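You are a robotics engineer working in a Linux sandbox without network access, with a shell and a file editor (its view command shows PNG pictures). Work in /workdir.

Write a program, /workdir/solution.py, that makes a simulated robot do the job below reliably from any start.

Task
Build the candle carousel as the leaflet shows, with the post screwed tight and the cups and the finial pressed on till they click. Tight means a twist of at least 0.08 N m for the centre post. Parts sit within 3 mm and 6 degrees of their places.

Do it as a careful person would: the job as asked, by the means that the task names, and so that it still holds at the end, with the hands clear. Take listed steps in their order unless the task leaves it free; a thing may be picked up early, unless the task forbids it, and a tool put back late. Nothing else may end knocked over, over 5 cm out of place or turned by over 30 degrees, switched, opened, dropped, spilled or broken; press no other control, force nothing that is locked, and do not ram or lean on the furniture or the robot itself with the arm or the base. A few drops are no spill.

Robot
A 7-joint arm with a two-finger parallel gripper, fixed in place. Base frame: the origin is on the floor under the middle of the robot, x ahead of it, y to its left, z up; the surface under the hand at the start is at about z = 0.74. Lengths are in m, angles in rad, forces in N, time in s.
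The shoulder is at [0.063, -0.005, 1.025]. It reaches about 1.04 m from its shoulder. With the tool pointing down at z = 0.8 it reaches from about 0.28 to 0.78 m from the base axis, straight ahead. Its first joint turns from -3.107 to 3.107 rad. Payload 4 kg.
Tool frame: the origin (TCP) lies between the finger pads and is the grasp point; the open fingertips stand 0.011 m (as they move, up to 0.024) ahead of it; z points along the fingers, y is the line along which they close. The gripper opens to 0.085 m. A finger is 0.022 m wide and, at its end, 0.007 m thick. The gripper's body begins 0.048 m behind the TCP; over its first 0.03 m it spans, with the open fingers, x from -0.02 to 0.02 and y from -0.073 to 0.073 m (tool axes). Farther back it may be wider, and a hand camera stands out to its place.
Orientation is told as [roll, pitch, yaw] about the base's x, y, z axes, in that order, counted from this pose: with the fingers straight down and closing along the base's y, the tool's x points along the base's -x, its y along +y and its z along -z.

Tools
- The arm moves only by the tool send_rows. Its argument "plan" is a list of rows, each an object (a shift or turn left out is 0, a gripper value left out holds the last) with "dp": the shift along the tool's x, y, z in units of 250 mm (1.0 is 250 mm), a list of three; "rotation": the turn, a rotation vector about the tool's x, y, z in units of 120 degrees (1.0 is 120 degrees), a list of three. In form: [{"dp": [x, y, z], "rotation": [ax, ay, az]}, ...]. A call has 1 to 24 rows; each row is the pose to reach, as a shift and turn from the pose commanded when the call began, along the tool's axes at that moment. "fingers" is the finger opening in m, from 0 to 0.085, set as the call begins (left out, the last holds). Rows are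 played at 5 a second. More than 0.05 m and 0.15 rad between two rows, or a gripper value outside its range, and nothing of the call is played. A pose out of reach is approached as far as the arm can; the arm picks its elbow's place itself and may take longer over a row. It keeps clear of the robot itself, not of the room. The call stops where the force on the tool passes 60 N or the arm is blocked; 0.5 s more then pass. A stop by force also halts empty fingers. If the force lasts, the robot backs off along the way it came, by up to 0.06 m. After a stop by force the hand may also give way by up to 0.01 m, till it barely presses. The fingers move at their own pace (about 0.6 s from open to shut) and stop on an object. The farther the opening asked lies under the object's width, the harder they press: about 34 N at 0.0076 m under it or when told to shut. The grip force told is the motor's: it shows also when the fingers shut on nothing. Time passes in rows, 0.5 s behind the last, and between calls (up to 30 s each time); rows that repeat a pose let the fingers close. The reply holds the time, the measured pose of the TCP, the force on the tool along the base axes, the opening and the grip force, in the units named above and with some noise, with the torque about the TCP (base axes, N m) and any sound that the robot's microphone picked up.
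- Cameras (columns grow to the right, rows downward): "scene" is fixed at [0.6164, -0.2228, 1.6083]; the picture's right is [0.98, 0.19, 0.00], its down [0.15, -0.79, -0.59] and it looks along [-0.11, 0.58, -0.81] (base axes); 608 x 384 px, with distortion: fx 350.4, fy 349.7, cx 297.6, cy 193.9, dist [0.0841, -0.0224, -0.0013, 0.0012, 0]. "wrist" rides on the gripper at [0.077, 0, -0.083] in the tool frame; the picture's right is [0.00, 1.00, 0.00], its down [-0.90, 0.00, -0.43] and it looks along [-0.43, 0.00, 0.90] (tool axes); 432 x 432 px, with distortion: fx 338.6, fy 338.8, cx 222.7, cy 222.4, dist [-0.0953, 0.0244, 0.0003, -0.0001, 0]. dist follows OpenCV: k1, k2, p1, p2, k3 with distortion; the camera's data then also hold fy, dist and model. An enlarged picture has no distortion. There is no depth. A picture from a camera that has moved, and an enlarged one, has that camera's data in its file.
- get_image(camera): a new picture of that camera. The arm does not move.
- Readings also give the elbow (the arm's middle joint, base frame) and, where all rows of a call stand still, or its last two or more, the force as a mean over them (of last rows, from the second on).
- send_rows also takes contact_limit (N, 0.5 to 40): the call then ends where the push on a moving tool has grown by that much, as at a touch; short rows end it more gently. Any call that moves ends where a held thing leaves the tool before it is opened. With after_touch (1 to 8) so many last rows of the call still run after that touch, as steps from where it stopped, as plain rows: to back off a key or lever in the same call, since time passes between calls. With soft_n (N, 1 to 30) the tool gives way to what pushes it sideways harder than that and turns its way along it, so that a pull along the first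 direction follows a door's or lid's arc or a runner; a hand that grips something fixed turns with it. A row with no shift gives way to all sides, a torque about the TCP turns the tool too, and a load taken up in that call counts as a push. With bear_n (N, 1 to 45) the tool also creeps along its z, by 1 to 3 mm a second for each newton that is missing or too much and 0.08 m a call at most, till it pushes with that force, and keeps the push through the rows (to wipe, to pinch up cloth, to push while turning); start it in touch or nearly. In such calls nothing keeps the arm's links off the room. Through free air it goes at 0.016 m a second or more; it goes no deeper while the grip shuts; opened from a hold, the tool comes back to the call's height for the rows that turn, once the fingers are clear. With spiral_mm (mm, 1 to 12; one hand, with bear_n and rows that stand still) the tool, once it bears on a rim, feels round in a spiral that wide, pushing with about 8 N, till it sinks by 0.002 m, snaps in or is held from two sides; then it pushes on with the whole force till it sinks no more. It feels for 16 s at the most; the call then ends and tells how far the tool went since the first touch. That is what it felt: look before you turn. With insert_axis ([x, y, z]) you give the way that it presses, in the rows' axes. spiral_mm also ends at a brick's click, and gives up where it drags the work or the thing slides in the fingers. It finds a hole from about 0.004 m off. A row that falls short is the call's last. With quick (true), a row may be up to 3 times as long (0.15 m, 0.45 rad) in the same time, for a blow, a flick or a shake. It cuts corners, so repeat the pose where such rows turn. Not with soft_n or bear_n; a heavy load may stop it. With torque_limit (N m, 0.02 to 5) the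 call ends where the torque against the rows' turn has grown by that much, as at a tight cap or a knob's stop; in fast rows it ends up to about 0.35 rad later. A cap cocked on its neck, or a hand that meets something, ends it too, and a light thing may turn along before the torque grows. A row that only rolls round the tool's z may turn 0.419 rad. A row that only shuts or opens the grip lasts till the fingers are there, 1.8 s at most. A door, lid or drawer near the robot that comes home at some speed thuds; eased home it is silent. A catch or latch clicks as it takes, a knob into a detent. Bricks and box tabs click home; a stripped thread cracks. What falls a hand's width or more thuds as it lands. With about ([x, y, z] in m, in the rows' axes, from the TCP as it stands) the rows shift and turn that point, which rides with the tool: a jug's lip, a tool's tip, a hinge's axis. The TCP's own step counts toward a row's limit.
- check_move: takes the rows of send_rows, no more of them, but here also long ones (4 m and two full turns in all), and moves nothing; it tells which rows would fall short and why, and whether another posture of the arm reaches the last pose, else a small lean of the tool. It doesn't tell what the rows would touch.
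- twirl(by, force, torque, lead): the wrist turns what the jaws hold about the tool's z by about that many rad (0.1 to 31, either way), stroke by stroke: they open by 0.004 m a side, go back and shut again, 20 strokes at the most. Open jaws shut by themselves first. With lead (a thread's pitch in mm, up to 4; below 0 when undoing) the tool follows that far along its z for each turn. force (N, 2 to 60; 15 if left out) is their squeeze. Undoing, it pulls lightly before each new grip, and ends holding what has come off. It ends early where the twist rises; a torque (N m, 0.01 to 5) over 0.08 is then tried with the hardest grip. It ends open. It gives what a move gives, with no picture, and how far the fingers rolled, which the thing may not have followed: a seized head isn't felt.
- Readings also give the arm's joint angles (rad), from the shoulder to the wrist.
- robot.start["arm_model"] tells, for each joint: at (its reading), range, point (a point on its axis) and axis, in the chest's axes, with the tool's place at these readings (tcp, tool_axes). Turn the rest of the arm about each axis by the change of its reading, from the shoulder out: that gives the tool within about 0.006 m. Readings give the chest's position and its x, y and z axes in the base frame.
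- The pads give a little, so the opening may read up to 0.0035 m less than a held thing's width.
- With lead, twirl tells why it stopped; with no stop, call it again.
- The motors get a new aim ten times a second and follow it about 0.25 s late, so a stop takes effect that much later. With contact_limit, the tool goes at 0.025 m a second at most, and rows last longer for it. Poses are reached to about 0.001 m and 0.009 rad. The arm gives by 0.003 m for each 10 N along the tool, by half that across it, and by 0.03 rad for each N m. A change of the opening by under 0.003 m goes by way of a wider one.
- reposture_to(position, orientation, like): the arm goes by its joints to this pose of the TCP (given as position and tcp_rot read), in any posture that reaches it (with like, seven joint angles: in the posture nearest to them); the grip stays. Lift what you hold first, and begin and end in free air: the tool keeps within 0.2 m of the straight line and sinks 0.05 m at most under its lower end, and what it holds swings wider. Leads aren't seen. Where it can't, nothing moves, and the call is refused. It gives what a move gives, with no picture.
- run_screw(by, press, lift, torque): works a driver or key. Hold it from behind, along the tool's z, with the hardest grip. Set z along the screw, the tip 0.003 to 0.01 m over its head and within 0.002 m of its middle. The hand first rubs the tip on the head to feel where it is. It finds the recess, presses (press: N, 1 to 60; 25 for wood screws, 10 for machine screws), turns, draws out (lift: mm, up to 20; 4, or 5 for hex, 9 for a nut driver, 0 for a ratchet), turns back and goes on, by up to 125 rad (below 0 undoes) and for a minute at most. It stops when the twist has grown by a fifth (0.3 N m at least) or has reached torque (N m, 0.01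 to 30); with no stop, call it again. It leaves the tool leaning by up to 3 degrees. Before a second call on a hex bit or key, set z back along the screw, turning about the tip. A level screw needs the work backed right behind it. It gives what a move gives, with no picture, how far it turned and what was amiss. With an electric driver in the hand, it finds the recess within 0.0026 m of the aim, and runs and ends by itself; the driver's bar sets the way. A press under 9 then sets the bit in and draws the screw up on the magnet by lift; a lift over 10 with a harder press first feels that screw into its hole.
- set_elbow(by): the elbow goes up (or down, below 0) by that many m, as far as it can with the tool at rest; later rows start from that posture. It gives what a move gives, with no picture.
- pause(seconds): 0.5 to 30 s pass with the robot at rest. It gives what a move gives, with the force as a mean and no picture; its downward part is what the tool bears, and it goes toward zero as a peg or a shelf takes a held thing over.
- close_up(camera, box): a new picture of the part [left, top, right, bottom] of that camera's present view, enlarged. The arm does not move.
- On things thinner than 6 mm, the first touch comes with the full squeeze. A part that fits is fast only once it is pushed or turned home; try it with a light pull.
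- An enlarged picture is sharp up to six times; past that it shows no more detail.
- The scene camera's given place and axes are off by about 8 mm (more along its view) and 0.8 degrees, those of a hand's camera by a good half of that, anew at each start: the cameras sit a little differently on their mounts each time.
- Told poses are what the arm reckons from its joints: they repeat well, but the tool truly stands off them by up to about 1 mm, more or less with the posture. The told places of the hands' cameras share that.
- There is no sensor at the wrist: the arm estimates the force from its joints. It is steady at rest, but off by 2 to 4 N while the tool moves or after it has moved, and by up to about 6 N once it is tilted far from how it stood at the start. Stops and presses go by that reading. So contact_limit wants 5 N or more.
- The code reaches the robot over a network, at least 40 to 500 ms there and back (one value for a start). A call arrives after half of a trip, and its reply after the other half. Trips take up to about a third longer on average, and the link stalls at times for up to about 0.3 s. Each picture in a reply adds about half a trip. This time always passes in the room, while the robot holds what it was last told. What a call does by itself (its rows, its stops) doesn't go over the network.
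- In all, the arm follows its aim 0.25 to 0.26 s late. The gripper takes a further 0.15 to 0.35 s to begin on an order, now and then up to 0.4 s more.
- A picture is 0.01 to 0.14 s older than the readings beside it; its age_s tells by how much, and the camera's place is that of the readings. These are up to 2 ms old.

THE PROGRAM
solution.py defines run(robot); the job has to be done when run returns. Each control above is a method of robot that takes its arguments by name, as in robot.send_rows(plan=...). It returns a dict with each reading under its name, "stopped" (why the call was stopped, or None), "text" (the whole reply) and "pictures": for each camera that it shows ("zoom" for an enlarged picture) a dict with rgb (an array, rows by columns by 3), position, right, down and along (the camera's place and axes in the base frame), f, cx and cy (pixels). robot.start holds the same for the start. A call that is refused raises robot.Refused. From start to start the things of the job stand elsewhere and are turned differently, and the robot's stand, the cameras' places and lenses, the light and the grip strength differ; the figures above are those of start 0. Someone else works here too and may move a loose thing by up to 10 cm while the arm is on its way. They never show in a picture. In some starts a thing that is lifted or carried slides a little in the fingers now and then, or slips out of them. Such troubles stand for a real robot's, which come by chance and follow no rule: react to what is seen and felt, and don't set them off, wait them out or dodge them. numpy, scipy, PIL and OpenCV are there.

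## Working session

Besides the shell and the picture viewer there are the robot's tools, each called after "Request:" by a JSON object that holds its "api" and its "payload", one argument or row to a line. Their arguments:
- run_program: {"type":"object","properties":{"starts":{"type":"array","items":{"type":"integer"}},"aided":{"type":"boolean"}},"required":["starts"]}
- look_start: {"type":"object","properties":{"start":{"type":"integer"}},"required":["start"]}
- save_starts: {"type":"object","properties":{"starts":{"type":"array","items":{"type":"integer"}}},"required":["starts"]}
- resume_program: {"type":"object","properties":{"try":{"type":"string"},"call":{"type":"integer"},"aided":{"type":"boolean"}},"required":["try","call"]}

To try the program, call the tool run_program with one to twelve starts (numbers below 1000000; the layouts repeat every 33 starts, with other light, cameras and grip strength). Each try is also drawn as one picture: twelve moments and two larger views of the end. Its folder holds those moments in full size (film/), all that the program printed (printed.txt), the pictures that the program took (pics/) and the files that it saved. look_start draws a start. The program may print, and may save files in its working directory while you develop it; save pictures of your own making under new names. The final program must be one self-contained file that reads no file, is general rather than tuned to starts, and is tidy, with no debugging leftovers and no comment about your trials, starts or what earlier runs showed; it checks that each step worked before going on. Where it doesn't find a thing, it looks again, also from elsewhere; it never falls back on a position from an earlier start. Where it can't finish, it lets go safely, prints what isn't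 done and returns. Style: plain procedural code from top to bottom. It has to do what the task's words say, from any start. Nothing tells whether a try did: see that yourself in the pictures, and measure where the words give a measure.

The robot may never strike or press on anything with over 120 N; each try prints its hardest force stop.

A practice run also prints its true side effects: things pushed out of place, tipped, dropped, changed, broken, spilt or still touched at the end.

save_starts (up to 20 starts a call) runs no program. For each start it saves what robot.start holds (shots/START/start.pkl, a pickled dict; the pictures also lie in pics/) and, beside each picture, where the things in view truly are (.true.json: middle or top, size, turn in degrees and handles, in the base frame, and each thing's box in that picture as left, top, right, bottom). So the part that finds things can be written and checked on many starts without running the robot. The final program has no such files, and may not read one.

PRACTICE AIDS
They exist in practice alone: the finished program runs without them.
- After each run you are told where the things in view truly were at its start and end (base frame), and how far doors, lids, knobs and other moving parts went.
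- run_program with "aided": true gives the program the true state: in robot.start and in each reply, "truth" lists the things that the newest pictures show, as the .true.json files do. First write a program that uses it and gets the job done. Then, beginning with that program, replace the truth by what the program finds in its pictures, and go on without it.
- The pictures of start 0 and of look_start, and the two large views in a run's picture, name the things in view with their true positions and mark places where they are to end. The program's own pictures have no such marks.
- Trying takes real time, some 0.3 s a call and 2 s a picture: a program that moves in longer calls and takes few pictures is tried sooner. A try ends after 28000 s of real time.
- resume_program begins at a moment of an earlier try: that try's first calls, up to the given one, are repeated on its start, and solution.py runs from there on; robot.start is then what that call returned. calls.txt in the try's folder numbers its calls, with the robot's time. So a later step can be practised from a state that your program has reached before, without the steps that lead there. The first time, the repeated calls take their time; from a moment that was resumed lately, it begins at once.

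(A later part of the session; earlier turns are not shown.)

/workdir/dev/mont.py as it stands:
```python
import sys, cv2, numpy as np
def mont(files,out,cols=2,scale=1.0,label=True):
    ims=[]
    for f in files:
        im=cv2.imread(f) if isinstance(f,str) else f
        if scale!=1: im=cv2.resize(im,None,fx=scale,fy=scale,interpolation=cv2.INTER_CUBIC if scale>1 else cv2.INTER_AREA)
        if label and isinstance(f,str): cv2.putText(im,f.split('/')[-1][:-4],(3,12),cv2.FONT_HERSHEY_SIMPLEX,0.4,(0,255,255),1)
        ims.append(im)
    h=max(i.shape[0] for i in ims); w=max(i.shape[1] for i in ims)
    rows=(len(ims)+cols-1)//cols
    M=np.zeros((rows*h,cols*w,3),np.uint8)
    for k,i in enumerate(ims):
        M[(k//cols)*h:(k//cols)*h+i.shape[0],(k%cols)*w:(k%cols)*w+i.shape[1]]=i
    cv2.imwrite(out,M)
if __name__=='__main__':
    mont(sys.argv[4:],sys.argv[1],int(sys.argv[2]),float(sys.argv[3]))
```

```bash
    """Lowers a drop into its ring, and steers the ring to midway between two tealights."""
    fan = built('fan')[0]
    for depth in (0.0, 0.022):
        if depth and shift(-depth * UP, 0.003, contact_limit=6)['stopped']:
            return False
        view = look(seat['p'] + 0.045 * UP, 0.04)
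        fit = fit_fan(view, fan, 0.02)
        dev_show('ring', [view], [fit], fan)  #D
        fan.update(fit)
        seat = seat_of('drop', slot)
        dev_log('  ring off', (held_part()[0]['p'] - seat['p'])[:2] * 1e3)  #D
        if fit['match'] < 0.45 or apart(held_part()[0]['p'], seat['p']) > 0.003:
            return False
        if not depth:
            centre_over(seat['p'], world['held']['p'])
    steer_fan()
    lower(seat, 0.0, 6, 0.003)
    return gap_over(seat) < 0.003


def steer_fan():
    """Turns the fan, by the drop that is held in one of its rings, to stand as the leaflet shows."""
    wanted = seat_of('fan', 0)
    spoke = (held_part()[0]['p'] - wanted['p']) * (1, 1, 0)
    angle = wrap(yaw_of(wanted['R']) - np.arctan2(spoke[1], spoke[0]), THIRD)
    dev_log('  steer', np.degrees(angle))  #D
    if abs(angle) > 0.015:
        p, R = world['aim']
        shares = np.linspace(0, 1, 3 + int(abs(angle) / 0.04))[1:]
        play([(p + turn(UP * angle * s) @ spoke - spoke, R) for s in shares], contact_limit=8)
        built('fan')[0]['R'] = turn(UP * angle) @ built('fan')[0]['R']
        hang_drops()


def screw_in(seat, search):
    """Stands the post on the stud, takes it along the tool's axis if it is not, and screws it tight."""
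    lower(seat, 0.0, 6)
    if search and gap_over(seat) > 0.007:
        feel_in(9)
    if gap_over(seat) > 0.007:
        return False
    held = world['held']
    if np.hypot(*held['p'][:2]) > 0.0015 or held['R'][2, 2] > -np.cos(0.02):
        regrip_post(seat)
    for _ in range(4):
        reading = note(world['robot'].twirl(by=31, force=15, torque=0.12, lead=1.0))
        if reading['stopped']:
            break
    return True


def regrip_post(seat):
    post = let_go()
    heading = heading_of(world['R'])
    move(*grip_pose(seat, heading, 0), contact_limit=9)
    view = look(middle_of(post), 0.08)
    fit = refine(post, [view], [0.0003, 0.0003, 0.001, 0.1, 0.1, 0.01], pivot=0.004, reach=0.008)
    dev_show('standing post', [view], [fit], post)  #D
    post = dict(seat, p=np.r_[seat['p'][:2], fit['p'][2]])
    p, R = grip_pose(post, heading, 0)
    move(p, R)
    centre_over(p)
    close_on(fit)


def check_seated(part, seat):
    """Lifts the hand off a part and looks whether it sits; if not, it counts as loose again."""
    kind = part['kind']
    p = world['aim'][0] + (PARTS[kind]['height'] - PARTS[kind]['tips'] + 0.03) * UP
    move(*leaned(p, world['aim'][1], p), 0.015)
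    view = look(middle_of(seat), size_of(kind) + 0.012)
    fit = refine(seat, [view], [0.002, 0.002, 0.002, 0.03, 0.03, 0.1], reach=0.005, others=world['built'])
    dev_show('seated', [view], [fit], seat)  #D
    sag = 0.006 if kind == 'drop' else 0.0025
    if fit['match'] < 0.4 or abs(fit['p'][2] - seat['p'][2]) > sag:
        dev_log('  NOT SEATED?')  #D
    world['built'].append(fit if kind == 'fan' else seat)


def build_in(kind, slot):
    if not world['held']:
        fetch(kind, slot)
    for attempt in range(4):
        seat = line_up(kind, slot)
        if kind == 'drop':
            done = hang_in(seat, slot)
        else:
            done = {'post': screw_in, 'cup': press_on, 'finial': press_on}.get(kind, set_in)(seat, attempt > 0)
        if done:
            check_seated(let_go(), seat)
            return
        shift((PARTS[kind]['travel'] + 0.02 - gap_over(seat)) * UP, 0.005)
    raise Mishap(f'the {kind} does not go in')


def draw_foot_near():
    """Slides the foot a little toward the robot, by a peg, if the post could not be screwed in upright."""
    foot = built('foot')[0]
    excess = apart(foot['p'], SHOULDER) - 0.675
    if excess < 0.01:
        return
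    inward = bearing(foot['p']) + np.pi
    points = obstacles(foot)
    ways = [level(inward + angle) * min(excess / np.cos(angle), 0.045) for angle in (0, 0.3, -0.3, 0.6, -0.6)]
    way = max(ways, key=lambda way: min(apart(points.T, foot['p'] + way).min(), 0.105))
    spokes = [foot['R'] @ level(slot * THIRD) for slot in range(3)]
    p = foot['p'] + PEG_CIRCLE * max(spokes, key=lambda spoke: spoke @ way) + (0.017 + fingertip(0.008)) * UP
    R = hand_axes(bearing(p) + np.pi / 2, 0)
    travel(p + 0.04 * UP, R, fingers=0.03)
    move(p + 0.012 * UP, R)
    if not move(p, R, 0.003, contact_limit=9)['stopped'] and set_fingers(0.0) > 0.004:
        shift(way, 0.004)
        foot['p'] = foot['p'] + way
    set_fingers(0.03)
    shift(0.04 * UP)
    travel(*viewpoint(foot['p'], heading_of(R), 0.1, 0.28), fingers=WIDE_OPEN)
    found = find('foot', look())
    if not found:
        raise Mishap('the foot is not where it was')
    foot.update(found[0])
    dev_log('drawn', dev_thing(foot))  #D


STEPS = [(kind, slot) for kind in ('post', 'cup', 'tealight', 'fan', 'finial', 'drop') for slot in range(PARTS[kind]['count'])]


def run(robot):
    world.clear()
    world.update({'robot': robot, 'skins': {}, 'lens error': np.zeros(6), 'leaflet': None, 'built': [], 'loose': [],
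                  'held': None, 'cover': np.zeros(table_grid().shape[:2], int)})
    note(robot.start)
    p = np.r_[world['p'][:2], TABLE + 0.36]
    move(*leaned(p, world['R'], p), 0.044)
    survey()
    calibrate()
    draw_foot_near()
    for kind, slot in STEPS:
        dev_step(kind, slot)  #D
        for attempt in range(3):
            try:
                build_in(kind, slot)
                break
            except Mishap as mishap:
                print(mishap)
                shift(0.05 * UP)
                if world['held']:
                    return
                survey()
        else:
            return
    dev_step('end', 0)  #D
    measure_fan()
EOF
python3 - <<'EOF'
import re
f='dev/src/1_head.py'; s=open(f).read()
s=s.replace("""UPPER_ARM, FOREARM, HAND_LENGTH = 0.4208, 0.3143, 0.3095
""","""UPPER_ARM, FOREARM, HAND_LENGTH = 0.4208, 0.3143, 0.3095
REACH = 0.72
WIDE_OPEN = 0.085
WRIST_DRUMS = np.array([[(0, -0.2), (0.038, -0.104)], [(0, -0.36), (0.047, -0.15)]])
""")
open(f,'w').write(s)
EOF
cat > dev/devlog.py <<'EOF'
import pickle, time
np.set_printoptions(precision=2, suppress=True, linewidth=200)
DEV = dict(n=0, calls=0)
def dev_log(*a):
    s=' '.join(f'{x:.4f}' if isinstance(x, float) else str(x) for x in a)
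    with open('log.txt','a') as f: f.write(f"[{world['reading']['clock']:.0f} c{DEV['calls']}] {s}\n")
def dev_reading(r):
    extra=[l for l in r['text'].split('\n') if not l.startswith(('clock','position','tcp_rot','ft_force','mean force','wrist_torque','width','grasp_force','joint','elbow','chest'))]
    if extra: dev_log('  >>', ' | '.join(extra).replace("the force on the tool changed by as much as was asked; the commanded pose now lies on the row's line, as far along as the tool got",'touch'), 'w', r['width'], 'g', r['grasp_force'], 'q', np.array(r['joint angles']))
NAMES=dict(foot='carousel foot',fan='carousel fan',post='centre post',cup='brass cup',tealight='tealight',drop='hanging drop',finial='flame finial')
def dev_thing(t):
    s=f"{t['kind']} {np.round(t['p']*1e3,1)} yaw {np.degrees(yaw_of(t['R'])):.1f} slant {np.degrees(slant_of(t['R'])):.1f} sc {t.get('score',0):.2f} m {t.get('match',0):.2f}"
    T=[x for x in DEV.get('truth') or [] if x['name']==NAMES[t['kind']]]
    if T:
        x=min(T,key=lambda x:np.linalg.norm(x['centre']-middle_of(t))); s+=f" |T d {np.round((middle_of(t)-x['centre'])*1e3,1)} yaw {x['yaw']} tilt {x['tilt']}"
    return s
def dev_draw(view,things):
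    im=view['rgb'][:,:,::-1].astype(np.uint8).copy()
    for t in things:
        X,_=visible_edges(t,view,[o for o in all_but(None)+held_part() if o['kind']!=t['kind'] or np.linalg.norm(o['p']-t['p'])>0.02])
        for u in project(view,X@t['R'].T+t['p']): cv2.circle(im,tuple(np.round(u*16).astype(int)),8,(0,255,0),-1,cv2.LINE_AA,4)
    return im
def dev_save(tag,view,things):
    cv2.imwrite(f"v{view['n']:03d}_{tag.replace(' ','_')}.jpg",dev_draw(view,things))
def dev_show(tag,views,fits,before=None):
    for v,f in zip(views,fits):
        dev_save(tag,v,[f]); DEV['truth']=v.get('truth')
        d='' if before is None else f" moved {np.round((f['p']-before['p'])@hand_axes(heading_of(world['R']),0)*1e3,2)} {np.degrees(slant_of(before['R'].T@f['R'])):.1f}deg"
        dev_log(f"  v{v['n']}",tag,dev_thing(f)+d)
def dev_survey(views,low,high):
    dev_log('survey',low,high,'leaflet',world['leaflet'],'missing',missing())
    DEV['truth']=sum([v.get('truth') or [] for v in views],[])
    for t in world['loose']: dev_log('   ',dev_thing(t))
    for v in views: dev_save('survey',v,all_but(None))
def dev_state(): return {k:v for k,v in world.items() if k not in ('robot','skins','reading')}
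def dev_step(kind,slot):
    dev_log('STEP',kind,slot,'cpu',time.process_time(),'q',np.array(world['reading']['joint angles']))
    pickle.dump(dev_state(),open(f"state_{DEV['calls']}.pkl",'wb'))
_look=look
def look(*a):
    v=_look(*a); v['n']=DEV['n']; DEV['n']+=1; v['truth']=DEV['last'].get('truth')
    d=dict(DEV['last']['pictures']['zoom']); d.update(tp=world['p'],tR=world['R'],width=world['reading']['width'],truth=v['truth'],state={k:x for k,x in dev_state().items() if k!='cover'})
    d['rgb']=cv2.imencode('.png',d['rgb'])[1]
    pickle.dump(d,open(f"v{v['n']:03d}.pkl",'wb')); return v
class DevRobot:
    def __init__(s,r): s.r=r; s.start=r.start; s.Refused=r.Refused
    def __getattr__(s,k):
        f=getattr(s.r,k)
        def g(**kw):
            DEV['calls']+=1; DEV['last']=f(**kw); return DEV['last']
        return g
_run=run; _print=print
def print(*a): _print(*a); dev_log('PRINT',*a)
def run(robot): _run(DevRobot(robot))
EOF
cat > dev/build.py <<'EOF'
import sys,glob,re
mode=sys.argv[1] if len(sys.argv)>1 else 'dev'
s='\n\n\n'.join(open(f).read().strip('\n') for f in sorted(glob.glob('dev/src/*.py')))+'\n'
if mode=='final': s=''.join(l for l in s.splitlines(True) if not l.rstrip().endswith('#D'))
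else: s+='\n\n'+open('dev/devlog.py').read()
for extra in sys.argv[2:]: s+='\n'+open(extra).read()
open('solution.py','w').write(s); compile(s,'solution.py','exec'); print(len(s.splitlines()),'lines')
EOF
cat > dev/off.py <<'EOF'
import sys,glob,pickle,json,time; sys.path.insert(0,'dev')
from mont import mont
for f in sorted(glob.glob('dev/src/*.py')): exec(compile(''.join('\n' if l.rstrip().endswith('#D') else l for l in open(f)).replace("> sag:\n\n","> sag:\n        pass\n"),f,'exec'))
np.set_printoptions(precision=4,suppress=True,linewidth=170)
world.update({'skins':{},'lens error':np.zeros(6),'leaflet':None,'built':[],'loose':[],'held':None,'cover':np.zeros(table_grid().shape[:2],int)})
def load(pat):
    out=[pickle.load(open(f,'rb')) for f in sorted(glob.glob(pat))]
    for d in out:
        if d['rgb'].ndim<3: d['rgb']=cv2.imdecode(d['rgb'],1)
    return out
def V(p):
    if 'state' in p: world.update(p['state'])
    return hand_view(p,p['tp'],p['tR'],p['width'])
def pic(run,n): return load(f'runs/{run:03d}_*/v{n:03d}.pkl')[0]
def draw(view,things,others=()):
    im=view['rgb'][:,:,::-1].astype(np.uint8).copy()
    for t in things:
        X,_=visible_edges(t,view,others)
        for u in project(view,X@t['R'].T+t['p']): cv2.circle(im,tuple(np.round(u*16).astype(int)),6,(0,255,0),-1,cv2.LINE_AA,4)
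    return im
def show(t): return f"{t['kind']} {t['p']} yaw {np.degrees(yaw_of(t['R'])):.1f} slant {np.degrees(slant_of(t['R'])):.1f} score {t.get('score',0):.2f} match {t.get('match',0):.2f}"
EOF
cat > dev/t2.py <<'EOF'
from off import *
views=[V(p) for p in load('runs/004*/*foot.pkl')]
fits=[find('foot',v) for v in views]; print([len(f) for f in fits]); views=[v for v,f in zip(views,fits) if f]; fits=[f[0] for f in fits if f]
for _ in range(3):
    fits=[refine(fit,[view],[0.01]*3+[0.03,0.03,0.1]) for fit,view in zip(fits,views)]
    for f in fits: print(show(f),np.sqrt(np.diag(f['spread']))*1e3)
    fit,mis=solve_lens(views,fits); fits=[fit]*len(views); print(world['lens error']*1e3,mis,show(fit))
class Rb: pass
for n in range(20):
    r=Rb(); r.start=pickle.load(open(f'shots/{n}/start.pkl','rb')); world['robot']=r
    T=json.load(open(glob.glob(f'shots/{n}/pics/*scene*.true.json')[0])); T=T['things'] if isinstance(T,dict) else T
    b=[bearing(t['centre']) for t in T if t['name']!='leaflet' and 'jar' not in t['name']]
    print(n,np.round(table_bearings(),2),round(min(b),2),round(max(b),2))
EOF
python3 dev/t2.py
```

```text
[1, 1, 1, 1, 1, 1, 1, 1, 1]
foot [0.5188 0.2847 0.7365] yaw 43.1 slant 0.3 score 0.95 match 0.90 [0.053  0.0461 0.1703 3.0289 3.417  1.8581]
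foot [0.5199 0.2831 0.7364] yaw 43.0 slant 0.4 score 0.95 match 0.94 [0.0678 0.087  0.1787 1.7323 1.8577 1.9797]
foot [0.5193 0.283  0.7366] yaw 43.1 slant 0.4 score 0.95 match 0.92 [0.0442 0.0492 0.1604 3.1275 3.1142 1.8743]
foot [0.5204 0.2833 0.737 ] yaw 43.3 slant 0.5 score 0.95 match 0.90 [0.0529 0.0488 0.1583 2.9285 3.0365 1.8612]
foot [0.5187 0.2827 0.7359] yaw 43.1 slant 0.3 score 0.96 match 0.90 [0.0771 0.0604 0.2268 2.8584 2.8294 1.8989]
foot [0.5172 0.2824 0.7368] yaw 43.1 slant 0.3 score 0.95 match 0.90 [0.0481 0.0462 0.1597 3.2451 3.0922 1.9118]
foot [0.5176 0.2822 0.7365] yaw 43.2 slant 0.3 score 0.96 match 0.92 [0.0464 0.0473 0.1429 3.1095 3.1716 1.7334]
foot [0.5168 0.2845 0.7367] yaw 43.1 slant 0.3 score 0.95 match 0.92 [0.0457 0.05   0.1603 3.2412 2.9953 1.8106]
foot [0.518  0.2863 0.7373] yaw 42.9 slant 0.4 score 0.89 match 0.91 [0.0845 0.1437 0.1237 1.1677 1.1434 2.2123]
[-2.9862  0.4952 -3.7525 -2.4029  4.5296  4.2856] 1.4198779437677493 foot [0.5181 0.2836 0.7404] yaw 43.0 slant 0.0 score 0.00 match 0.00
foot [0.5182 0.2835 0.7403] yaw 43.0 slant 0.1 score 0.00 match 0.90 [0.0533 0.0461 0.1702 3.0275 3.4158 1.8589]
foot [0.5181 0.2837 0.7399] yaw 43.0 slant 0.1 score 0.00 match 0.94 [0.0687 0.0868 0.1784 1.7311 1.8582 1.9798]
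foot [0.5181 0.2837 0.7404] yaw 43.0 slant 0.1 score 0.00 match 0.91 [0.0443 0.0494 0.1605 3.1275 3.1134 1.8775]
foot [0.5185 0.2837 0.7406] yaw 43.0 slant 0.3 score 0.00 match 0.90 [0.053  0.0485 0.1584 2.9257 3.0301 1.8595]
foot [0.518  0.2835 0.7399] yaw 43.0 slant 0.2 score 0.00 match 0.90 [0.077  0.0611 0.2267 2.8583 2.8287 1.8996]
foot [0.5179 0.2836 0.7405] yaw 43.0 slant 0.2 score 0.00 match 0.90 [0.0483 0.0461 0.1597 3.2401 3.0899 1.9125]
foot [0.5182 0.2838 0.7402] yaw 43.0 slant 0.0 score 0.00 match 0.92 [0.0462 0.0472 0.1429 3.106  3.1686 1.7302]
foot [0.5179 0.2837 0.7404] yaw 43.0 slant 0.2 score 0.00 match 0.92 [0.0456 0.0502 0.1603 3.2384 2.9915 1.8113]
foot [0.5183 0.2836 0.7404] yaw 43.0 slant 0.0 score 0.00 match 0.91 [0.084  0.1444 0.1233 1.1694 1.1418 2.2125]
[-3.0053  0.4915 -3.7533 -2.414   4.5939  4.2631] 1.381667909000948 foot [0.5181 0.2836 0.7403] yaw 43.0 slant 0.0 score 0.00 match 0.00
foot [0.5182 0.2835 0.7403] yaw 43.0 slant 0.1 score 0.00 match 0.90 [0.0533 0.0461 0.1702 3.0278 3.416  1.8589]
foot [0.5181 0.2837 0.7399] yaw 43.0 slant 0.1 score 0.00 match 0.94 [0.0687 0.0868 0.1784 1.7311 1.8583 1.9798]
foot [0.5181 0.2837 0.7404] yaw 43.0 slant 0.1 score 0.00 match 0.91 [0.0443 0.0494 0.1605 3.1274 3.1135 1.8776]
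foot [0.5185 0.2837 0.7406] yaw 43.0 slant 0.3 score 0.00 match 0.90 [0.053  0.0485 0.1584 2.9258 3.0303 1.8594]
foot [0.518  0.2835 0.7399] yaw 43.0 slant 0.2 score 0.00 match 0.90 [0.077  0.0612 0.2267 2.8583 2.8286 1.8996]
foot [0.5179 0.2836 0.7405] yaw 43.0 slant 0.2 score 0.00 match 0.90 [0.0483 0.0461 0.1596 3.24   3.0899 1.9126]
foot [0.5182 0.2838 0.7402] yaw 43.0 slant 0.0 score 0.00 match 0.92 [0.0462 0.0472 0.1429 3.106  3.1686 1.7302]
foot [0.5179 0.2837 0.7404] yaw 43.0 slant 0.2 score 0.00 match 0.92 [0.0456 0.0502 0.1603 3.2384 2.9915 1.8114]
foot [0.5183 0.2836 0.7404] yaw 43.0 slant 0.0 score 0.00 match 0.91 [0.0839 0.1444 0.1233 1.1694 1.1418 2.2125]
[-3.0053  0.4915 -3.7533 -2.4141  4.5941  4.2625] 1.3823542373943944 foot [0.5181 0.2836 0.7403] yaw 43.0 slant 0.0 score 0.00 match 0.00
0 [0.11 1.11] 0.03 1.28
1 [0.02 1.24] 0.2 1.36
2 [-0.76  0.72] -0.75 0.55
3 [-0.07  1.41] 0.03 1.23
4 [0.08 1.16] 0.2 1.27
5 [-0.06  1.48] 0.13 1.33
6 [-0.83  0.74] -0.66 0.94
7 [-0.02  1.35] -0.09 1.14
8 [-0.98  0.79] -0.69 0.59
9 [0.02 1.34] 0.3 1.53
10 [-0.6   0.73] -0.77 0.68
11 [-0.11  1.3 ] -0.05 1.05
12 [-0.12  1.53] 0.16 1.21
13 [-1.02  0.39] -0.86 0.73
14 [0.27 1.52] 0.08 1.23
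15 [0.   1.55] 0.29 1.32
16 [-0.11  1.24] -0.12 1.22
17 [-0.03  1.3 ] 0.01 1.03
18 [0.09 1.6 ] 0.17 1.44
19 [-0.09  1.06] -0.02 1.2
```

```bash
cd /workdir; python3 dev/build.py dev
```

```text
1339 lines
```

Request:
{"api": "run_program", "payload": {
  "starts": [3],
  "aided": true
}}

```text
start 3: the program ran to its end; ended at 597 s after 250 calls; force stops 0; side effects: none; picture: runs/010_start3/film.png
truly, at the start (base frame, m): carousel foot middle [0.518, 0.283, 0.754], turned -47.0 degrees; tealight middle [0.268, 0.32, 0.749], turned 135.0 degrees; tealight middle [0.21, 0.415, 0.749], turned 52.0 degrees; tealight middle [0.182, 0.339, 0.749], turned -32.0 degrees; carousel fan middle [0.792, 0.095, 0.783], turned -32.0 degrees; hanging drop middle [0.506, 0.076, 0.777], turned -41.0 degrees; hanging drop middle [0.539, 0.046, 0.777], turned -41.0 degrees; hanging drop middle [0.573, 0.015, 0.778], turned -41.0 degrees; brass cup middle [0.467, 0.469, 0.752], turned -92.0 degrees; brass cup middle [0.327, 0.515, 0.752], turned 27.0 degrees; brass cup middle [0.356, 0.424, 0.752], turned -23.0 degrees; centre post middle [0.668, 0.189, 0.822], turned -32.0 degrees; flame finial middle [0.47, 0.155, 0.758], turned 161.0 degrees; drop block middle [0.539, 0.046, 0.757], turned -41.0 degrees; peg board middle [0.749, 0.139, 0.76], turned -32.0 degrees
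truly, at the end (base frame, m): carousel foot middle [0.518, 0.283, 0.754], turned -47.0 degrees; tealight middle [0.466, 0.299, 0.782], turned 74.0 degrees; tealight middle [0.531, 0.229, 0.782], turned 95.0 degrees; tealight middle [0.561, 0.322, 0.782], turned -4.0 degrees; carousel fan middle [0.507, 0.272, 0.898], turned -47.0 degrees; hanging drop middle [0.499, 0.367, 0.87], turned 3.0 degrees; hanging drop middle [0.456, 0.224, 0.87], turned -103.0 degrees; hanging drop middle [0.601, 0.258, 0.869], turned 50.0 degrees; brass cup middle [0.531, 0.229, 0.769], turned -49.0 degrees; brass cup middle [0.56, 0.321, 0.769], turned 71.0 degrees; brass cup middle [0.465, 0.299, 0.769], turned -10.0 degrees; centre post middle [0.518, 0.283, 0.826], turned -27.0 degrees; flame finial middle [0.519, 0.283, 0.93], turned 174.0 degrees; leaflet middle [0.799, 0.419, 0.873], turned -48.0 degrees; peg board middle [0.748, 0.139, 0.76], turned -32.0 degrees; drop block middle [0.54, 0.046, 0.757], turned -41.0 degrees
```

```bash
cd /workdir; d=$(ls -d runs/* | tail -1); cat $d/log.txt | cut -c1-230 | head -120
```

```text
[14 c8] survey -0.0738 1.4126 leaflet (array([0.73, 0.35, 0.74]), np.float64(0.767944870877505)) missing []
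[14 c8]     foot [520.6 286.  740. ] yaw 42.8 slant 0.0 sc 0.98 m 1.00 |T d [ 2.7  3.  -0. ] yaw -47.0 tilt 0
[14 c8]     fan [801.8 107.7 760.5] yaw -1.4 slant 0.0 sc 0.67 m 0.97 |T d [ 9.8 12.7 -0.5] yaw -32.0 tilt 0
[14 c8]     post [669.9 193.  752. ] yaw -0.0 slant 0.1 sc 0.80 m 0.90 |T d [ 1.8  4.  -0. ] yaw -32.0 tilt 0
[14 c8]     cup [468.9 470.4 740. ] yaw 0.0 slant 0.0 sc 0.90 m 0.79 |T d [1.9 1.4 0. ] yaw -92.0 tilt 0
[14 c8]     cup [359.6 425.2 740. ] yaw 0.0 slant 0.0 sc 0.92 m 0.76 |T d [3.6 1.2 0. ] yaw -23.0 tilt 0
[14 c8]     cup [329.6 515.4 740. ] yaw 0.0 slant 0.0 sc 0.87 m 0.81 |T d [2.6 0.4 0. ] yaw 27.0 tilt 0
[14 c8]     tealight [272.8 321.8 740. ] yaw -0.0 slant 0.0 sc 0.94 m 1.00 |T d [ 4.8  1.8 -0. ] yaw 135.0 tilt 0
[14 c8]     tealight [183.6 345.1 740. ] yaw -0.0 slant 0.0 sc 0.84 m 1.00 |T d [ 1.6  6.1 -0. ] yaw -32.0 tilt 0
[14 c8]     tealight [210.7 420.2 740. ] yaw 0.0 slant 0.0 sc 0.78 m 1.00 |T d [ 0.7  5.2 -0. ] yaw 52.0 tilt 0
[14 c8]     drop [508.7  73.5 746. ] yaw -0.0 slant 0.0 sc 0.54 m 0.95 |T d [ 2.7 -2.5  0.5] yaw -41.0 tilt 0
[14 c8]     drop [575.9  13.4 746. ] yaw 0.0 slant 0.0 sc 0.60 m 0.88 |T d [ 2.9 -1.6 -0.5] yaw -41.0 tilt 2
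[14 c8]     drop [542.1  44.3 746. ] yaw 0.0 slant 0.0 sc 0.57 m 0.72 |T d [ 3.1 -1.7  0.5] yaw -41.0 tilt 0
[14 c8]     finial [474.3 158.7 740. ] yaw 0.0 slant 0.0 sc 0.64 m 0.95 |T d [ 4.3  3.7 -0. ] yaw 161.0 tilt 0
[41 c20]   v3 cal foot [520.8 283.4 737.3] yaw 43.3 slant 0.4 sc 0.95 m 0.92 |T d [ 2.8  0.3 -2.7] yaw -47.0 tilt 0
[41 c20]   v4 cal foot [516.1 282.6 736.5] yaw 43.1 slant 0.5 sc 0.94 m 0.93 |T d [-2.  -0.5 -3.5] yaw -47.0 tilt 0
[41 c20]   v5 cal foot [516.7 284.  736.7] yaw 43.2 slant 0.3 sc 0.97 m 0.91 |T d [-1.4  1.  -3.3] yaw -47.0 tilt 0
[41 c20]   v6 cal foot [517.6 279.9 736.5] yaw 41.6 slant 1.9 sc 0.84 m 0.64 |T d [-0.7 -3.5 -3.5] yaw -47.0 tilt 0
[41 c20]   v7 cal foot [519.5 284.  736.6] yaw 43.1 slant 0.3 sc 0.96 m 0.89 |T d [ 1.6  1.  -3.4] yaw -47.0 tilt 0
[41 c20]   v8 cal foot [519.5 285.  736.7] yaw 43.1 slant 0.4 sc 0.94 m 0.93 |T d [ 1.5  2.  -3.3] yaw -47.0 tilt 0
[41 c20] lens [-2.9  -0.91 -4.73 -8.03  3.83  5.49] misfit 6.3466 foot [518.  283.4 741. ] yaw 42.8 slant 0.0 sc 0.00 m 0.00 |T d [-0.   0.4  1. ] yaw -47.0 tilt 0
[41 c20]   v3 cal foot [518.2 283.5 741.4] yaw 43.0 slant 0.2 sc 0.00 m 0.92 |T d [0.2 0.5 1.4] yaw -47.0 tilt 0
[41 c20]   v4 cal foot [518.4 283.3 740.8] yaw 42.9 slant 0.2 sc 0.00 m 0.93 |T d [0.4 0.3 0.8] yaw -47.0 tilt 0
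[41 c20]   v5 cal foot [518.1 283.8 741.3] yaw 43.0 slant 0.6 sc 0.00 m 0.89 |T d [0.1 0.7 1.3] yaw -47.0 tilt 0
[41 c20]   v6 cal foot [518.5 284.  740.7] yaw 42.9 slant 0.2 sc 0.00 m 0.95 |T d [0.6 1.  0.7] yaw -47.0 tilt 0
[41 c20]   v7 cal foot [518.1 283.7 741.3] yaw 42.9 slant 0.4 sc 0.00 m 0.88 |T d [0.1 0.8 1.3] yaw -47.0 tilt 0
[41 c20]   v8 cal foot [517.7 283.5 741.1] yaw 42.9 slant 0.3 sc 0.00 m 0.93 |T d [-0.3  0.5  1.1] yaw -47.0 tilt 0
[41 c20] lens [-2.9   0.23 -3.96 -3.71  3.62  6.52] misfit 1.5362 foot [518.1 283.6 740.6] yaw 42.9 slant 0.0 sc 0.00 m 0.00 |T d [0.1 0.6 0.6] yaw -47.0 tilt 0
[41 c20] STEP post 0 cpu 8.9144 q [ 0.33  0.78 -0.37  1.37  0.3   1.04  2.1 ]
[47 c22]   v9 wide post [668.1 189.4 752. ] yaw -0.0 slant 0.1 sc 0.81 m 0.94 |T d [ 0.   0.4 -0. ] yaw -32.0 tilt 0 moved [ 0.66 -3.96  0.01] 0.0deg
[47 c22]   grip 0.0147 roll 2.2898 tilt 0.0000
[50 c25]   v10 near post [668.3 189.3 752. ] yaw -0.0 slant 0.1 sc 0.81 m 0.94 |T d [ 0.2  0.4 -0. ] yaw -32.0 tilt 0 moved [-0.24  0.04  0.  ] 0.1deg
[52 c26]   centred [-0.07  0.16]
[57 c29]   v11 gripped post [668.2 189.6 752. ] yaw -0.0 slant 0.4 sc 0.81 m 0.94 |T d [-0.8  1.  -0. ] yaw -32.0 tilt 0 moved [0.23 0.13 0.  ] 0.4deg
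[57 c29]   held [ -0.01   0.14 104.84] [ 0.    0.01 -1.  ]
[62 c32]   v12 in hand post [518.2 282.9 807. ] yaw -2.0 slant 0.2 sc 0.81 m 0.97 |T d [ 0.5  0.8 -1. ] yaw -34.0 tilt 0 moved [-0.75 -0.01  1.4 ] 0.3deg
[62 c32]   SLID [ -0.76   0.13 106.23] [-0.    0.01 -1.  ]
[62 c33]   v13 seat foot [518.  283.5 740.5] yaw 42.8 slant 0.0 sc 0.98 m 0.91 |T d [0.  0.5 0.5] yaw -47.0 tilt 0 moved [ 0.05 -0.14  0.06] 0.0deg
[62 c33]   placing 0.0150 roll 1.9999 tilt -0.0013
[64 c34]   centred [0.36 0.24]
[67 c35]   lowered: gap 2.3747 off [ 0.73 -0.4 ] F [0.7, -0.6, 4.3]
[131 c36]   >> fingers rolled: 17.977 | strokes: 6 w 0.0192 g 0.0000 q [ 0.98  0.81  0.78  1.46 -0.6   1.12 -2.96]
[207 c37]   >> fingers rolled: 10.612 | strokes: 7 w 0.0192 g 0.0000 q [ 0.7   0.72  0.26  1.45 -0.19  1.   -1.3 ]
[276 c38]   >> fingers rolled: 9.18 | strokes: 8 | stopped: the twist at the wrist rose to the torque asked for w 0.0192 g 0.1000 q [ 0.68  0.71  0.22  1.45 -0.15  0.99 -1.2 ]
[279 c41]   v14 seated post [518.  283.6 755. ] yaw 102.8 slant 0.1 sc 0.00 m 0.97 |T d [-0.2  0.6 -1. ] yaw -27.0 tilt 0 moved [-0.1  -0.04  1.5 ] 0.1deg
[279 c41] STEP cup 0 cpu 10.2302 q [ 0.69  0.61  0.23  1.32 -0.13  1.22 -1.22]
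[283 c43]   v15 wide cup [327.3 515.7 740. ] yaw 0.0 slant 0.0 sc 0.95 m 0.93 |T d [ 0.3  0.7 -0. ] yaw 27.0 tilt 0 moved [-1.88  1.29  0.05] 0.0deg
[283 c43]   grip 0.0120 roll -1.8522 tilt 0.0000
[285 c45]   v16 near cup [326.8 515.7 739.8] yaw -0.0 slant 0.0 sc 0.95 m 0.97 |T d [-0.2  0.7 -0.2] yaw 27.0 tilt 0 moved [-0.35  0.41  0.2 ] 0.0deg
[287 c46]   centred [-0.01  0.26]
[290 c49]   v17 gripped cup [326.6 515.9 739.8] yaw -0.0 slant 0.1 sc 0.95 m 0.93 |T d [-0.4  0.9 -0.2] yaw 27.0 tilt 0 moved [-0.31 -0.07  0.01] 0.1deg
[290 c49]   held [-1.05 -0.33 30.25] [ 0.  0. -1.]
[296 c52]   v18 in hand cup [560.4 321.9 804.3] yaw 42.7 slant 0.2 sc 0.95 m 0.95 |T d [ 0.4  0.9 -0.7] yaw 70.0 tilt 0 moved [-0.03 -0.43  0.05] 0.0deg
[296 c53]   v19 seat foot [518.  283.5 740.4] yaw 42.9 slant 0.0 sc 0.98 m 0.95 |T d [-0.   0.5  0.4] yaw -47.0 tilt 0 moved [-0.07 -0.    0.1 ] 0.0deg
[296 c53]   placing 0.0121 roll -0.5863 tilt 0.0030
[300 c55]   centred [-0.06 -0.23]
[305 c56]   >> heard: snap w 0.0448 g 23.3000 q [ 0.58  0.93  0.03  1.26 -0.03  0.95 -0.56]
[305 c56]   lowered: gap -0.1611 off [ 0.49 -0.27] F [-1.8, -2.0, 10.3]
[308 c59]   v20 seated cup [556.9 320.5 755.6] yaw 103.3 slant 7.7 sc 0.00 m 0.52 |T d [-1.7  0.1 -1.5] yaw 70.0 tilt 5 moved [-2.14  1.18  0.79] 7.7deg
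[308 c59] STEP cup 1 cpu 12.6180 q [ 0.58  0.87  0.03  1.23 -0.02  1.03 -0.56]
[312 c61]   v21 wide cup [356.7 424.9 739.9] yaw 0.0 slant 0.0 sc 0.92 m 0.88 |T d [ 0.7  0.9 -0.1] yaw -23.0 tilt 0 moved [-2.85  0.25  0.16] 0.0deg
[312 c61]   grip 0.0124 roll -0.9658 tilt 0.0000
[314 c63]   v22 near cup [356.7 424.8 739.8] yaw 0.0 slant 0.1 sc 0.92 m 0.96 |T d [ 0.7  0.8 -0.2] yaw -23.0 tilt 0 moved [-0.01  0.15  0.05] 0.0deg
[316 c64]   centred [ 0.09 -0.11]
[320 c67]   v23 gripped cup [356.6 424.9 739.8] yaw -0.0 slant 0.1 sc 0.92 m 0.95 |T d [ 0.6  0.9 -0.2] yaw -23.0 tilt 0 moved [-0.06 -0.11  0.04] 0.1deg
[320 c67]   held [-0.17 -0.57 31.42] [-0.  0. -1.]
[324 c70]   v24 in hand cup [464.3 300.2 803.6] yaw 13.0 slant 0.1 sc 0.92 m 0.93 |T d [ 0.3  0.2 -0.4] yaw -10.0 tilt 0 moved [-0.5  -1.08  0.41] 0.1deg
[324 c70]   SLID [-0.68 -1.65 31.83] [-0.  0. -1.]
[324 c71]   v25 seat foot [517.9 283.3 740.4] yaw 42.9 slant 0.0 sc 0.98 m 0.86 |T d [-0.1  0.2  0.4] yaw -47.0 tilt 0 moved [-0.12  0.25  0.04] 0.0deg
[324 c71]   placing 0.0137 roll -0.4157 tilt -0.0033
[327 c72]   centred [-0.26 -0.17]
[332 c73]   >> heard: snap w 0.0448 g 22.9000 q [ 0.6   0.77 -0.05  1.63  0.05  0.75 -0.46]
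[332 c73]   lowered: gap -0.4971 off [0.33 0.9 ] F [-6.5, -2.2, 14.0]
[336 c76]   v26 seated cup [459.5 297.8 753.5] yaw 102.1 slant 11.9 sc 0.00 m 0.34 |T d [-3.2 -0.4 -3.8] yaw -10.0 tilt 5 moved [-5.24  0.83  2.89] 11.9deg
[336 c76]   NOT SEATED?
[336 c76] STEP cup 2 cpu 14.6687 q [ 0.6   0.7  -0.06  1.6   0.05  0.84 -0.45]
[339 c78]   v27 wide cup [467.3 469.8 739.7] yaw -0.0 slant 0.0 sc 0.92 m 0.82 |T d [ 0.3  0.8 -0.3] yaw -92.0 tilt 0 moved [-1.72  0.29  0.29] 0.0deg
[339 c78]   grip 0.0120 roll -0.6349 tilt 0.0000
[342 c80]   v28 near cup [467.  469.7 739.6] yaw -0.0 slant 0.1 sc 0.92 m 0.93 |T d [ 0.   0.7 -0.4] yaw -92.0 tilt 0 moved [-0.28  0.03  0.12] 0.1deg
[344 c81]   centred [-0.09  0.36]
[348 c84]   v29 gripped cup [467.  470.1 739.6] yaw 0.0 slant 0.2 sc 0.92 m 0.92 |T d [-0.1  0.1 -0.4] yaw -91.0 tilt 0 moved [ 0.04 -0.47 -0.  ] 0.2deg
[348 c84]   held [ 0.41 -0.57 31.1 ] [-0.  0. -1.]
[354 c87]   v30 in hand cup [530.6 228.9 804.4] yaw 42.9 slant 0.2 sc 0.92 m 0.96 |T d [-0.3 -0.1 -0.6] yaw -49.0 tilt 0 moved [-0.21 -0.65  0.44] 0.2deg
[354 c88]   v31 seat foot [518.1 283.4 740.3] yaw 42.9 slant 0.0 sc 0.98 m 0.91 |T d [0.1 0.4 0.3] yaw -47.0 tilt 0 moved [0.23 0.14 0.02] 0.0deg
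[354 c88]   placing 0.0130 roll 0.5163 tilt -0.0015
[358 c90]   centred [-0.06 -0.58]
[363 c91]   >> heard: snap w 0.0445 g 22.9000 q [ 0.34  0.81 -0.19  1.55  0.19  0.8   0.37]
[363 c91]   lowered: gap -0.2396 off [0.55 0.49] F [-2.2, -3.6, 13.2]
[366 c94]   v32 seated cup [530.6 228.8 756.4] yaw 103.0 slant 3.4 sc 0.00 m 0.98 |T d [ 0.   0.4 -0.7] yaw -49.0 tilt 4 moved [ 0.03 -0.05 -0.01] 3.4deg
[366 c94] STEP tealight 0 cpu 16.7575 q [ 0.33  0.75 -0.2   1.52  0.18  0.89  0.38]
[371 c96]   v33 wide tealight [182.1 340.3 739.9] yaw 0.0 slant 0.0 sc 0.95 m 1.00 |T d [ 0.1  1.3 -0.1] yaw -32.0 tilt 0 moved [-4.83  1.47  0.06] 0.0deg
[371 c96]   grip 0.0152 roll -0.2577 tilt 0.0000
[373 c98]   v34 near tealight [182.2 339.9 739.9] yaw 0.0 slant 0.0 sc 0.95 m 1.00 |T d [ 0.2  0.9 -0.1] yaw -32.0 tilt 0 moved [-0.33  0.36  0.06] 0.0deg
[374 c99]   centred [ 0.41 -0.05]
[377 c102]   v35 gripped tealight [182.3 340.2 739.9] yaw 0.0 slant 0.0 sc 0.95 m 0.98 |T d [ 0.3  1.2 -0.1] yaw -32.0 tilt 0 moved [ 0.31 -0.11  0.02] 0.0deg
[377 c102]   held [ 0.54 -0.61 31.64] [-0.  0. -1.]
[383 c105]   v36 in hand tealight [559.5 321.5 820.6] yaw 27.9 slant 0.1 sc 0.95 m 0.98 |T d [ 0.5  0.5 -0.4] yaw -4.0 tilt 0 moved [-0.22  0.11  0.74] 0.2deg
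[383 c106]   v37 seat cup [560.4 321.6 756.4] yaw 102.9 slant 0.0 sc 0.00 m 0.58 |T d [ 0.4  0.6 -0.6] yaw 71.0 tilt 4 moved [0.1  1.4  0.03] 0.0deg
[383 c106]   placing 0.0156 roll 0.8800 tilt -0.0033
[386 c107]   centred [ 0.2  -0.18]
[388 c108]   lowered: gap 1.7166 off [-0.    0.68] F [-2.3, -1.9, 6.4]
[391 c111]   v38 seated tealight [560.3 321.7 772.3] yaw 102.9 slant 3.4 sc 0.00 m 1.00 |T d [-0.2 -0.2 -0.7] yaw -4.0 tilt 3 moved [ 0.11 -0.1   0.01] 3.4deg
[391 c111] STEP tealight 1 cpu 18.2401 q [ 0.39  0.89 -0.38  1.2   0.33  1.11  0.68]
[395 c113]   v39 wide tealight [268.  321.  739.8] yaw 0.0 slant 0.0 sc 0.92 m 1.00 |T d [ 0.   1.  -0.2] yaw 135.0 tilt 0 moved [-1.27 -4.65  0.17] 0.0deg
[395 c113]   grip 0.0151 roll 0.4618 tilt 0.0000
[397 c115]   v40 near tealight [268.4 320.9 739.8] yaw -0.0 slant 0.0 sc 0.92 m 1.00 |T d [ 0.4  0.9 -0.2] yaw 135.0 tilt 0 moved [-0.1   0.34  0.06] 0.0deg
[398 c116]   centred [-0.05  0.58]
[401 c119]   v41 gripped tealight [268.5 320.5 739.7] yaw -0.0 slant 0.1 sc 0.92 m 0.96 |T d [ 0.5  0.5 -0.3] yaw 135.0 tilt 0 moved [-0.36  0.16  0.01] 0.0deg
[401 c119]   held [ 0.54 -0.09 31.85] [-0. -0. -1.]
[406 c122]   v42 in hand tealight [463.1 299.7 820.5] yaw -62.2 slant 0.5 sc 0.92 m 1.00 |T d [0.2 0.7 0.5] yaw 73.0 tilt 0 moved [-1.68 -1.07 -0.41] 0.3deg
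[406 c122]   SLID [-1.15 -1.16 31.46] [ 0. -0. -1.]
[406 c123]   v43 seat cup [466.  300.1 756.4] yaw 102.9 slant 0.0 sc 0.00 m 0.69 |T d [ 1.   1.1 -0.6] yaw -10.0 tilt 4 moved [ 1.63  0.28 -0.06] 0.0deg
[406 c123]   placing 0.0159 roll -0.2617 tilt 0.0030
[410 c125]   centred [-0.35  0.06]
[412 c126]   >> stopped in row 7: touch w 0.0376 g 17.5000 q [ 0.58  0.74 -0.09  1.62  0.09  0.78 -0.33]
[412 c126]   lowered: gap 1.2940 off [0.03 0.1 ] F [-1.6, -0.9, 4.2]
[415 c129]   v44 seated tealight [466.  299.9 772.9] yaw 102.9 slant 4.2 sc 0.00 m 1.00 |T d [ 0.6  1.  -0.2] yaw 74.0 tilt 4 moved [-0.13  0.18 -0.52] 4.2deg
[415 c129] STEP tealight 2 cpu 19.7138 q [ 0.57  0.68 -0.09  1.59  0.08  0.87 -0.32]
[419 c131]   v45 wide tealight [209.9 416.  740. ] yaw -0.0 slant 0.0 sc 0.96 m 1.00 |T d [-0.1  1.  -0. ] yaw 52.0 tilt 0 moved [-2.21  3.64  0.02] 0.0deg
[419 c131]   grip 0.0151 roll -0.8513 tilt 0.0000
```

```bash
cd /workdir; d=$(ls -d runs/* | tail -1); tail -n +121 $d/log.txt | grep -v -E "wide|centred|near|gripped" | sed -E 's/sc [0-9.]+ //' | cut -c1-170; python3 dev/mont.py tmp/a.png 4 0.9 $d/v020*.jpg $d/v026*.jpg $d/v032*.jpg $d/v038*.jpg $d/*_fan.jpg $(ls $d/*ring.jpg | head -3)
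```

```text
[426 c138]   held [-0.07 -0.56 31.89] [ 0. -0. -1.]
[433 c141]   v48 in hand tealight [531.3 229.1 821. ] yaw 42.7 slant 0.2 m 0.94 |T d [0.3 0.1 0. ] yaw 95.0 tilt 0 moved [ 0.17  0.1  -0.12] 0.1deg
[433 c142]   v49 seat cup [531.6 229.7 756.4] yaw 102.9 slant 0.0 m 0.79 |T d [ 0.6  0.7 -0.6] yaw -49.0 tilt 4 moved [ 1.26  0.5  -0.06] 0.0deg
[433 c142]   placing 0.0157 roll 0.6730 tilt 0.0022
[438 c144]   lowered: gap 0.8686 off [-0.38 -0.2 ] F [-0.4, -2.4, 5.9]
[440 c147]   v50 seated tealight [531.4 229.6 772.7] yaw 102.9 slant 2.6 m 1.00 |T d [ 0.6  0.9 -0.4] yaw 95.0 tilt 2 moved [-0.18 -0.17 -0.31] 2.6deg
[440 c147] STEP fan 0 cpu 21.2541 q [ 0.32  0.73 -0.21  1.5   0.17  0.93  0.53]
[444 c149]   grip 0.0137 roll 0.2092 tilt 0.1500
[455 c157]   held [-5.2  -1.01 41.41] [ 0.15  0.01 -0.99]
[461 c160]   v54 in hand fan [516.9 282.6 935.3] yaw -16.9 slant 0.2 m 0.92 |T d [10.8 11.6 -0.7] yaw -47.0 tilt 0 moved [-0.25  0.31  1.04] 0.2deg
[461 c161]   v55 seat foot [518.3 283.8 740.3] yaw 42.9 slant 0.0 m 0.88 |T d [0.3 0.8 0.3] yaw -47.0 tilt 0 moved [ 0.22 -0.39  0.  ] 0.0deg
[461 c161]   placing 0.0157 roll -0.5972 tilt 0.1545
[468 c164]   lowered: gap 0.1386 off [0.06 0.33] F [-1.9, -0.6, 3.9]
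[472 c167]   v56 seated fan [518.2 283.6 876. ] yaw 103.0 slant 0.2 m 0.98 |T d [11.1 10.6 -0. ] yaw -47.0 tilt 0 moved [-0.16  0.19 -0.16] 0.2deg
[472 c167] STEP finial 0 cpu 24.4113 q [ 0.62  0.5   0.04  1.44  0.07  1.07 -0.56]
[476 c169]   grip 0.0134 roll -2.3895 tilt 0.0000
[486 c176]   held [ 0.44  0.82 28.06] [-0.  0. -1.]
[491 c179]   v60 in hand finial [518.9 285.3 959. ] yaw 12.9 slant 0.7 m 0.89 |T d [-0.2  1.5 -1. ] yaw 174.0 tilt 1 moved [-0.92 -0.34  0.99] 0.6deg
[491 c179]   SLID [-0.49  0.48 29.05] [-0.01  0.01 -1.  ]
[491 c180]   v61 fan fan [518.2 284.  875.9] yaw 103.0 slant 0.2 m 0.94 |T d [11.2 11.1 -0.1] yaw -47.0 tilt 0 moved [-0.44  0.06  0.11] 0.0deg
[491 c180]   placing 0.0148 roll -2.3483 tilt -0.0070
[500 c183]   >> heard: snap w 0.0196 g 22.1000 q [ 0.83  0.65  0.5   1.34 -0.32  1.23 -2.11]
[500 c183]   lowered: gap -0.6787 off [0.06 0.  ] F [-1.3, -1.3, 12.8]
[504 c186]   v62 seated finial [518.3 283.6 911.8] yaw 102.9 slant 0.2 m 0.92 |T d [ 0.4  0.6 -0.2] yaw 174.0 tilt 0 moved [ 0.49 -0.32  0.02] 0.2deg
[504 c186] STEP drop 0 cpu 26.5499 q [ 0.82  0.61  0.51  1.22 -0.3   1.38 -2.14]
[507 c188]   grip 0.0129 roll -1.4502 tilt 0.0000
[514 c194]   held [ 0.89 -0.89 71.81] [-0.02  0.01 -1.  ]
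[520 c197]   v66 in hand drop [497.4 368.7 925.2] yaw 43.1 slant 0.9 m 0.82 |T d [-0.2  0.5 -0.3] yaw 2.0 tilt 1 moved [-1.51  0.12  0.14] 0.9deg
[520 c197]   SLID [-0.61 -0.77 71.98] [-0.    0.01 -1.  ]
[520 c198]   v67 fan fan [518.3 283.5 875.9] yaw 103.1 slant 0.2 m 0.97 |T d [11.3 11.6 -0.1] yaw -47.0 tilt 0 moved [0.28 0.39 0.02] 0.2deg
[520 c198]   placing 0.0133 roll -1.2294 tilt -0.0042
[523 c200]   v68 ring fan [517.9 283.4 875.9] yaw 103.1 slant 0.6 m 0.87 |T d [11.1 11.6 -0.1] yaw -47.0 tilt 0 moved [-0.25  0.27 -0.06] 0.4deg
[523 c200]   ring off [-0.08 -0.31]
[527 c202]   v69 ring fan [518.1 283.5 876. ] yaw 103.1 slant 0.5 m 0.91 |T d [11.2 11.6  0. ] yaw -47.0 tilt 0 moved [ 0.09 -0.18 -0.09] 0.2deg
[527 c202]   ring off [-0.01  0.02]
[527 c202]   steer -0.3841
[530 c203]   lowered: gap 0.4882 off [-0.11  0.42] F [-1.0, -1.6, 3.3]
[534 c206]   v70 seated drop [499.5 365.5 835.4] yaw 102.9 slant 2.3 m 0.92 |T d [0.4 0.8 0.9] yaw 2.0 tilt 2 moved [1.55 1.12 5.45] 2.3deg
[534 c206] STEP drop 1 cpu 29.6013 q [ 0.79  0.7   0.21  1.13 -0.14  1.34 -1.13]
[538 c208]   grip 0.0118 roll -0.6293 tilt 0.0000
[544 c214]   held [ 0.81  0.17 73.11] [-0.01 -0.01 -1.  ]
[550 c217]   v74 in hand drop [454.7 225.4 925.5] yaw -62.1 slant 0.8 m 0.93 |T d [0.5 1.1 0. ] yaw -104.0 tilt 1 moved [-1.3   0.67  0.28] 0.6deg
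[550 c217]   SLID [-0.48  0.85 73.4 ] [-0.   -0.01 -1.  ]
[550 c218]   v75 fan fan [518.5 283.1 876.1] yaw 103.1 slant 2.2 m 0.93 |T d [11.4 10.9  0.1] yaw -47.0 tilt 2 moved [ 0.45 -0.47 -0.05] 2.0deg
[550 c218]   placing 0.0119 roll -2.1323 tilt -0.0047
[556 c223]   v76 ring fan [518.9 283.1 876.1] yaw 102.9 slant 2.5 m 0.86 |T d [11.5 11.   0.1] yaw -47.0 tilt 2 moved [-0.04 -0.34 -0.02] 0.9deg
[556 c223]   ring off [-0.55 -0.58]
[560 c225]   v77 ring fan [518.4 282.9 876.1] yaw 103.0 slant 2.0 m 0.86 |T d [11.3 10.7  0.1] yaw -47.0 tilt 2 moved [0.19 0.44 0.01] 0.9deg
[560 c225]   ring off [-0.24  0.52]
[560 c225]   steer -0.0332
[563 c226]   lowered: gap -0.2424 off [-0.15  0.52] F [-0.9, -1.2, 3.5]
[566 c229]   v78 seated drop [456.  224.2 838.9] yaw 102.9 slant 1.5 m 0.94 |T d [-0.4  0.9  0.4] yaw -104.0 tilt 2 moved [ 0.52 -0.27  1.97] 1.5deg
[566 c229] STEP drop 2 cpu 32.4367 q [ 0.87  0.44  0.51  1.64 -0.23  1.11 -1.91]
[570 c231]   grip 0.0124 roll -1.6482 tilt 0.0000
[576 c237]   held [ 0.9  -0.77 72.29] [-0.02  0.02 -1.  ]
[582 c240]   v82 in hand drop [599.9 259.4 923.6] yaw 87.7 slant 0.7 m 0.81 |T d [-0.7  0.5 -0.9] yaw 46.0 tilt 1 moved [-1.55 -0.75  1.16] 0.9deg
[582 c240]   SLID [-0.62 -1.54 73.47] [-0.01  0.02 -1.  ]
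[582 c241]   v83 fan fan [518.6 283.4 876. ] yaw 103.1 slant 1.4 m 0.97 |T d [11.4 10.8  0. ] yaw -47.0 tilt 2 moved [ 0.18 -0.46  0.03] 0.9deg
[582 c241]   placing 0.0146 roll -0.5320 tilt -0.0094
[586 c243]   v84 ring fan [518.3 283.7 876. ] yaw 102.8 slant 1.4 m 0.88 |T d [11.2 11.3  0. ] yaw -47.0 tilt 2 moved [-0.33 -0.36  0.03] 0.2deg
[586 c243]   ring off [0.41 0.12]
[589 c245]   v85 ring fan [518.3 284.1 876. ] yaw 102.6 slant 1.1 m 0.89 |T d [11.2 11.5 -0. ] yaw -47.0 tilt 2 moved [-0.09 -0.33  0.03] 0.3deg
[589 c245]   ring off [0.66 0.19]
[589 c245]   steer -0.2450
[593 c246]   lowered: gap -0.5032 off [-0.09 -0.2 ] F [-2.5, -0.5, 3.5]
[596 c249]   v86 seated drop [601.4 258.6 838. ] yaw 102.9 slant 0.2 m 0.88 |T d [0.5 0.6 0.5] yaw 50.0 tilt 0 moved [ 0.55 -0.07  2.83] 0.2deg
[596 c249] STEP end 0 cpu 35.4678 q [ 0.5   0.78  0.11  0.97 -0.06  1.41 -0.49]
[596 c250]   v87 fan fan [518.5 283.8 875.9] yaw 103.3 slant 0.6 m 0.93 |T d [11.7 11.8 -0.1] yaw -47.0 tilt 0 moved [0.2  0.26 0.12] 1.4deg
```

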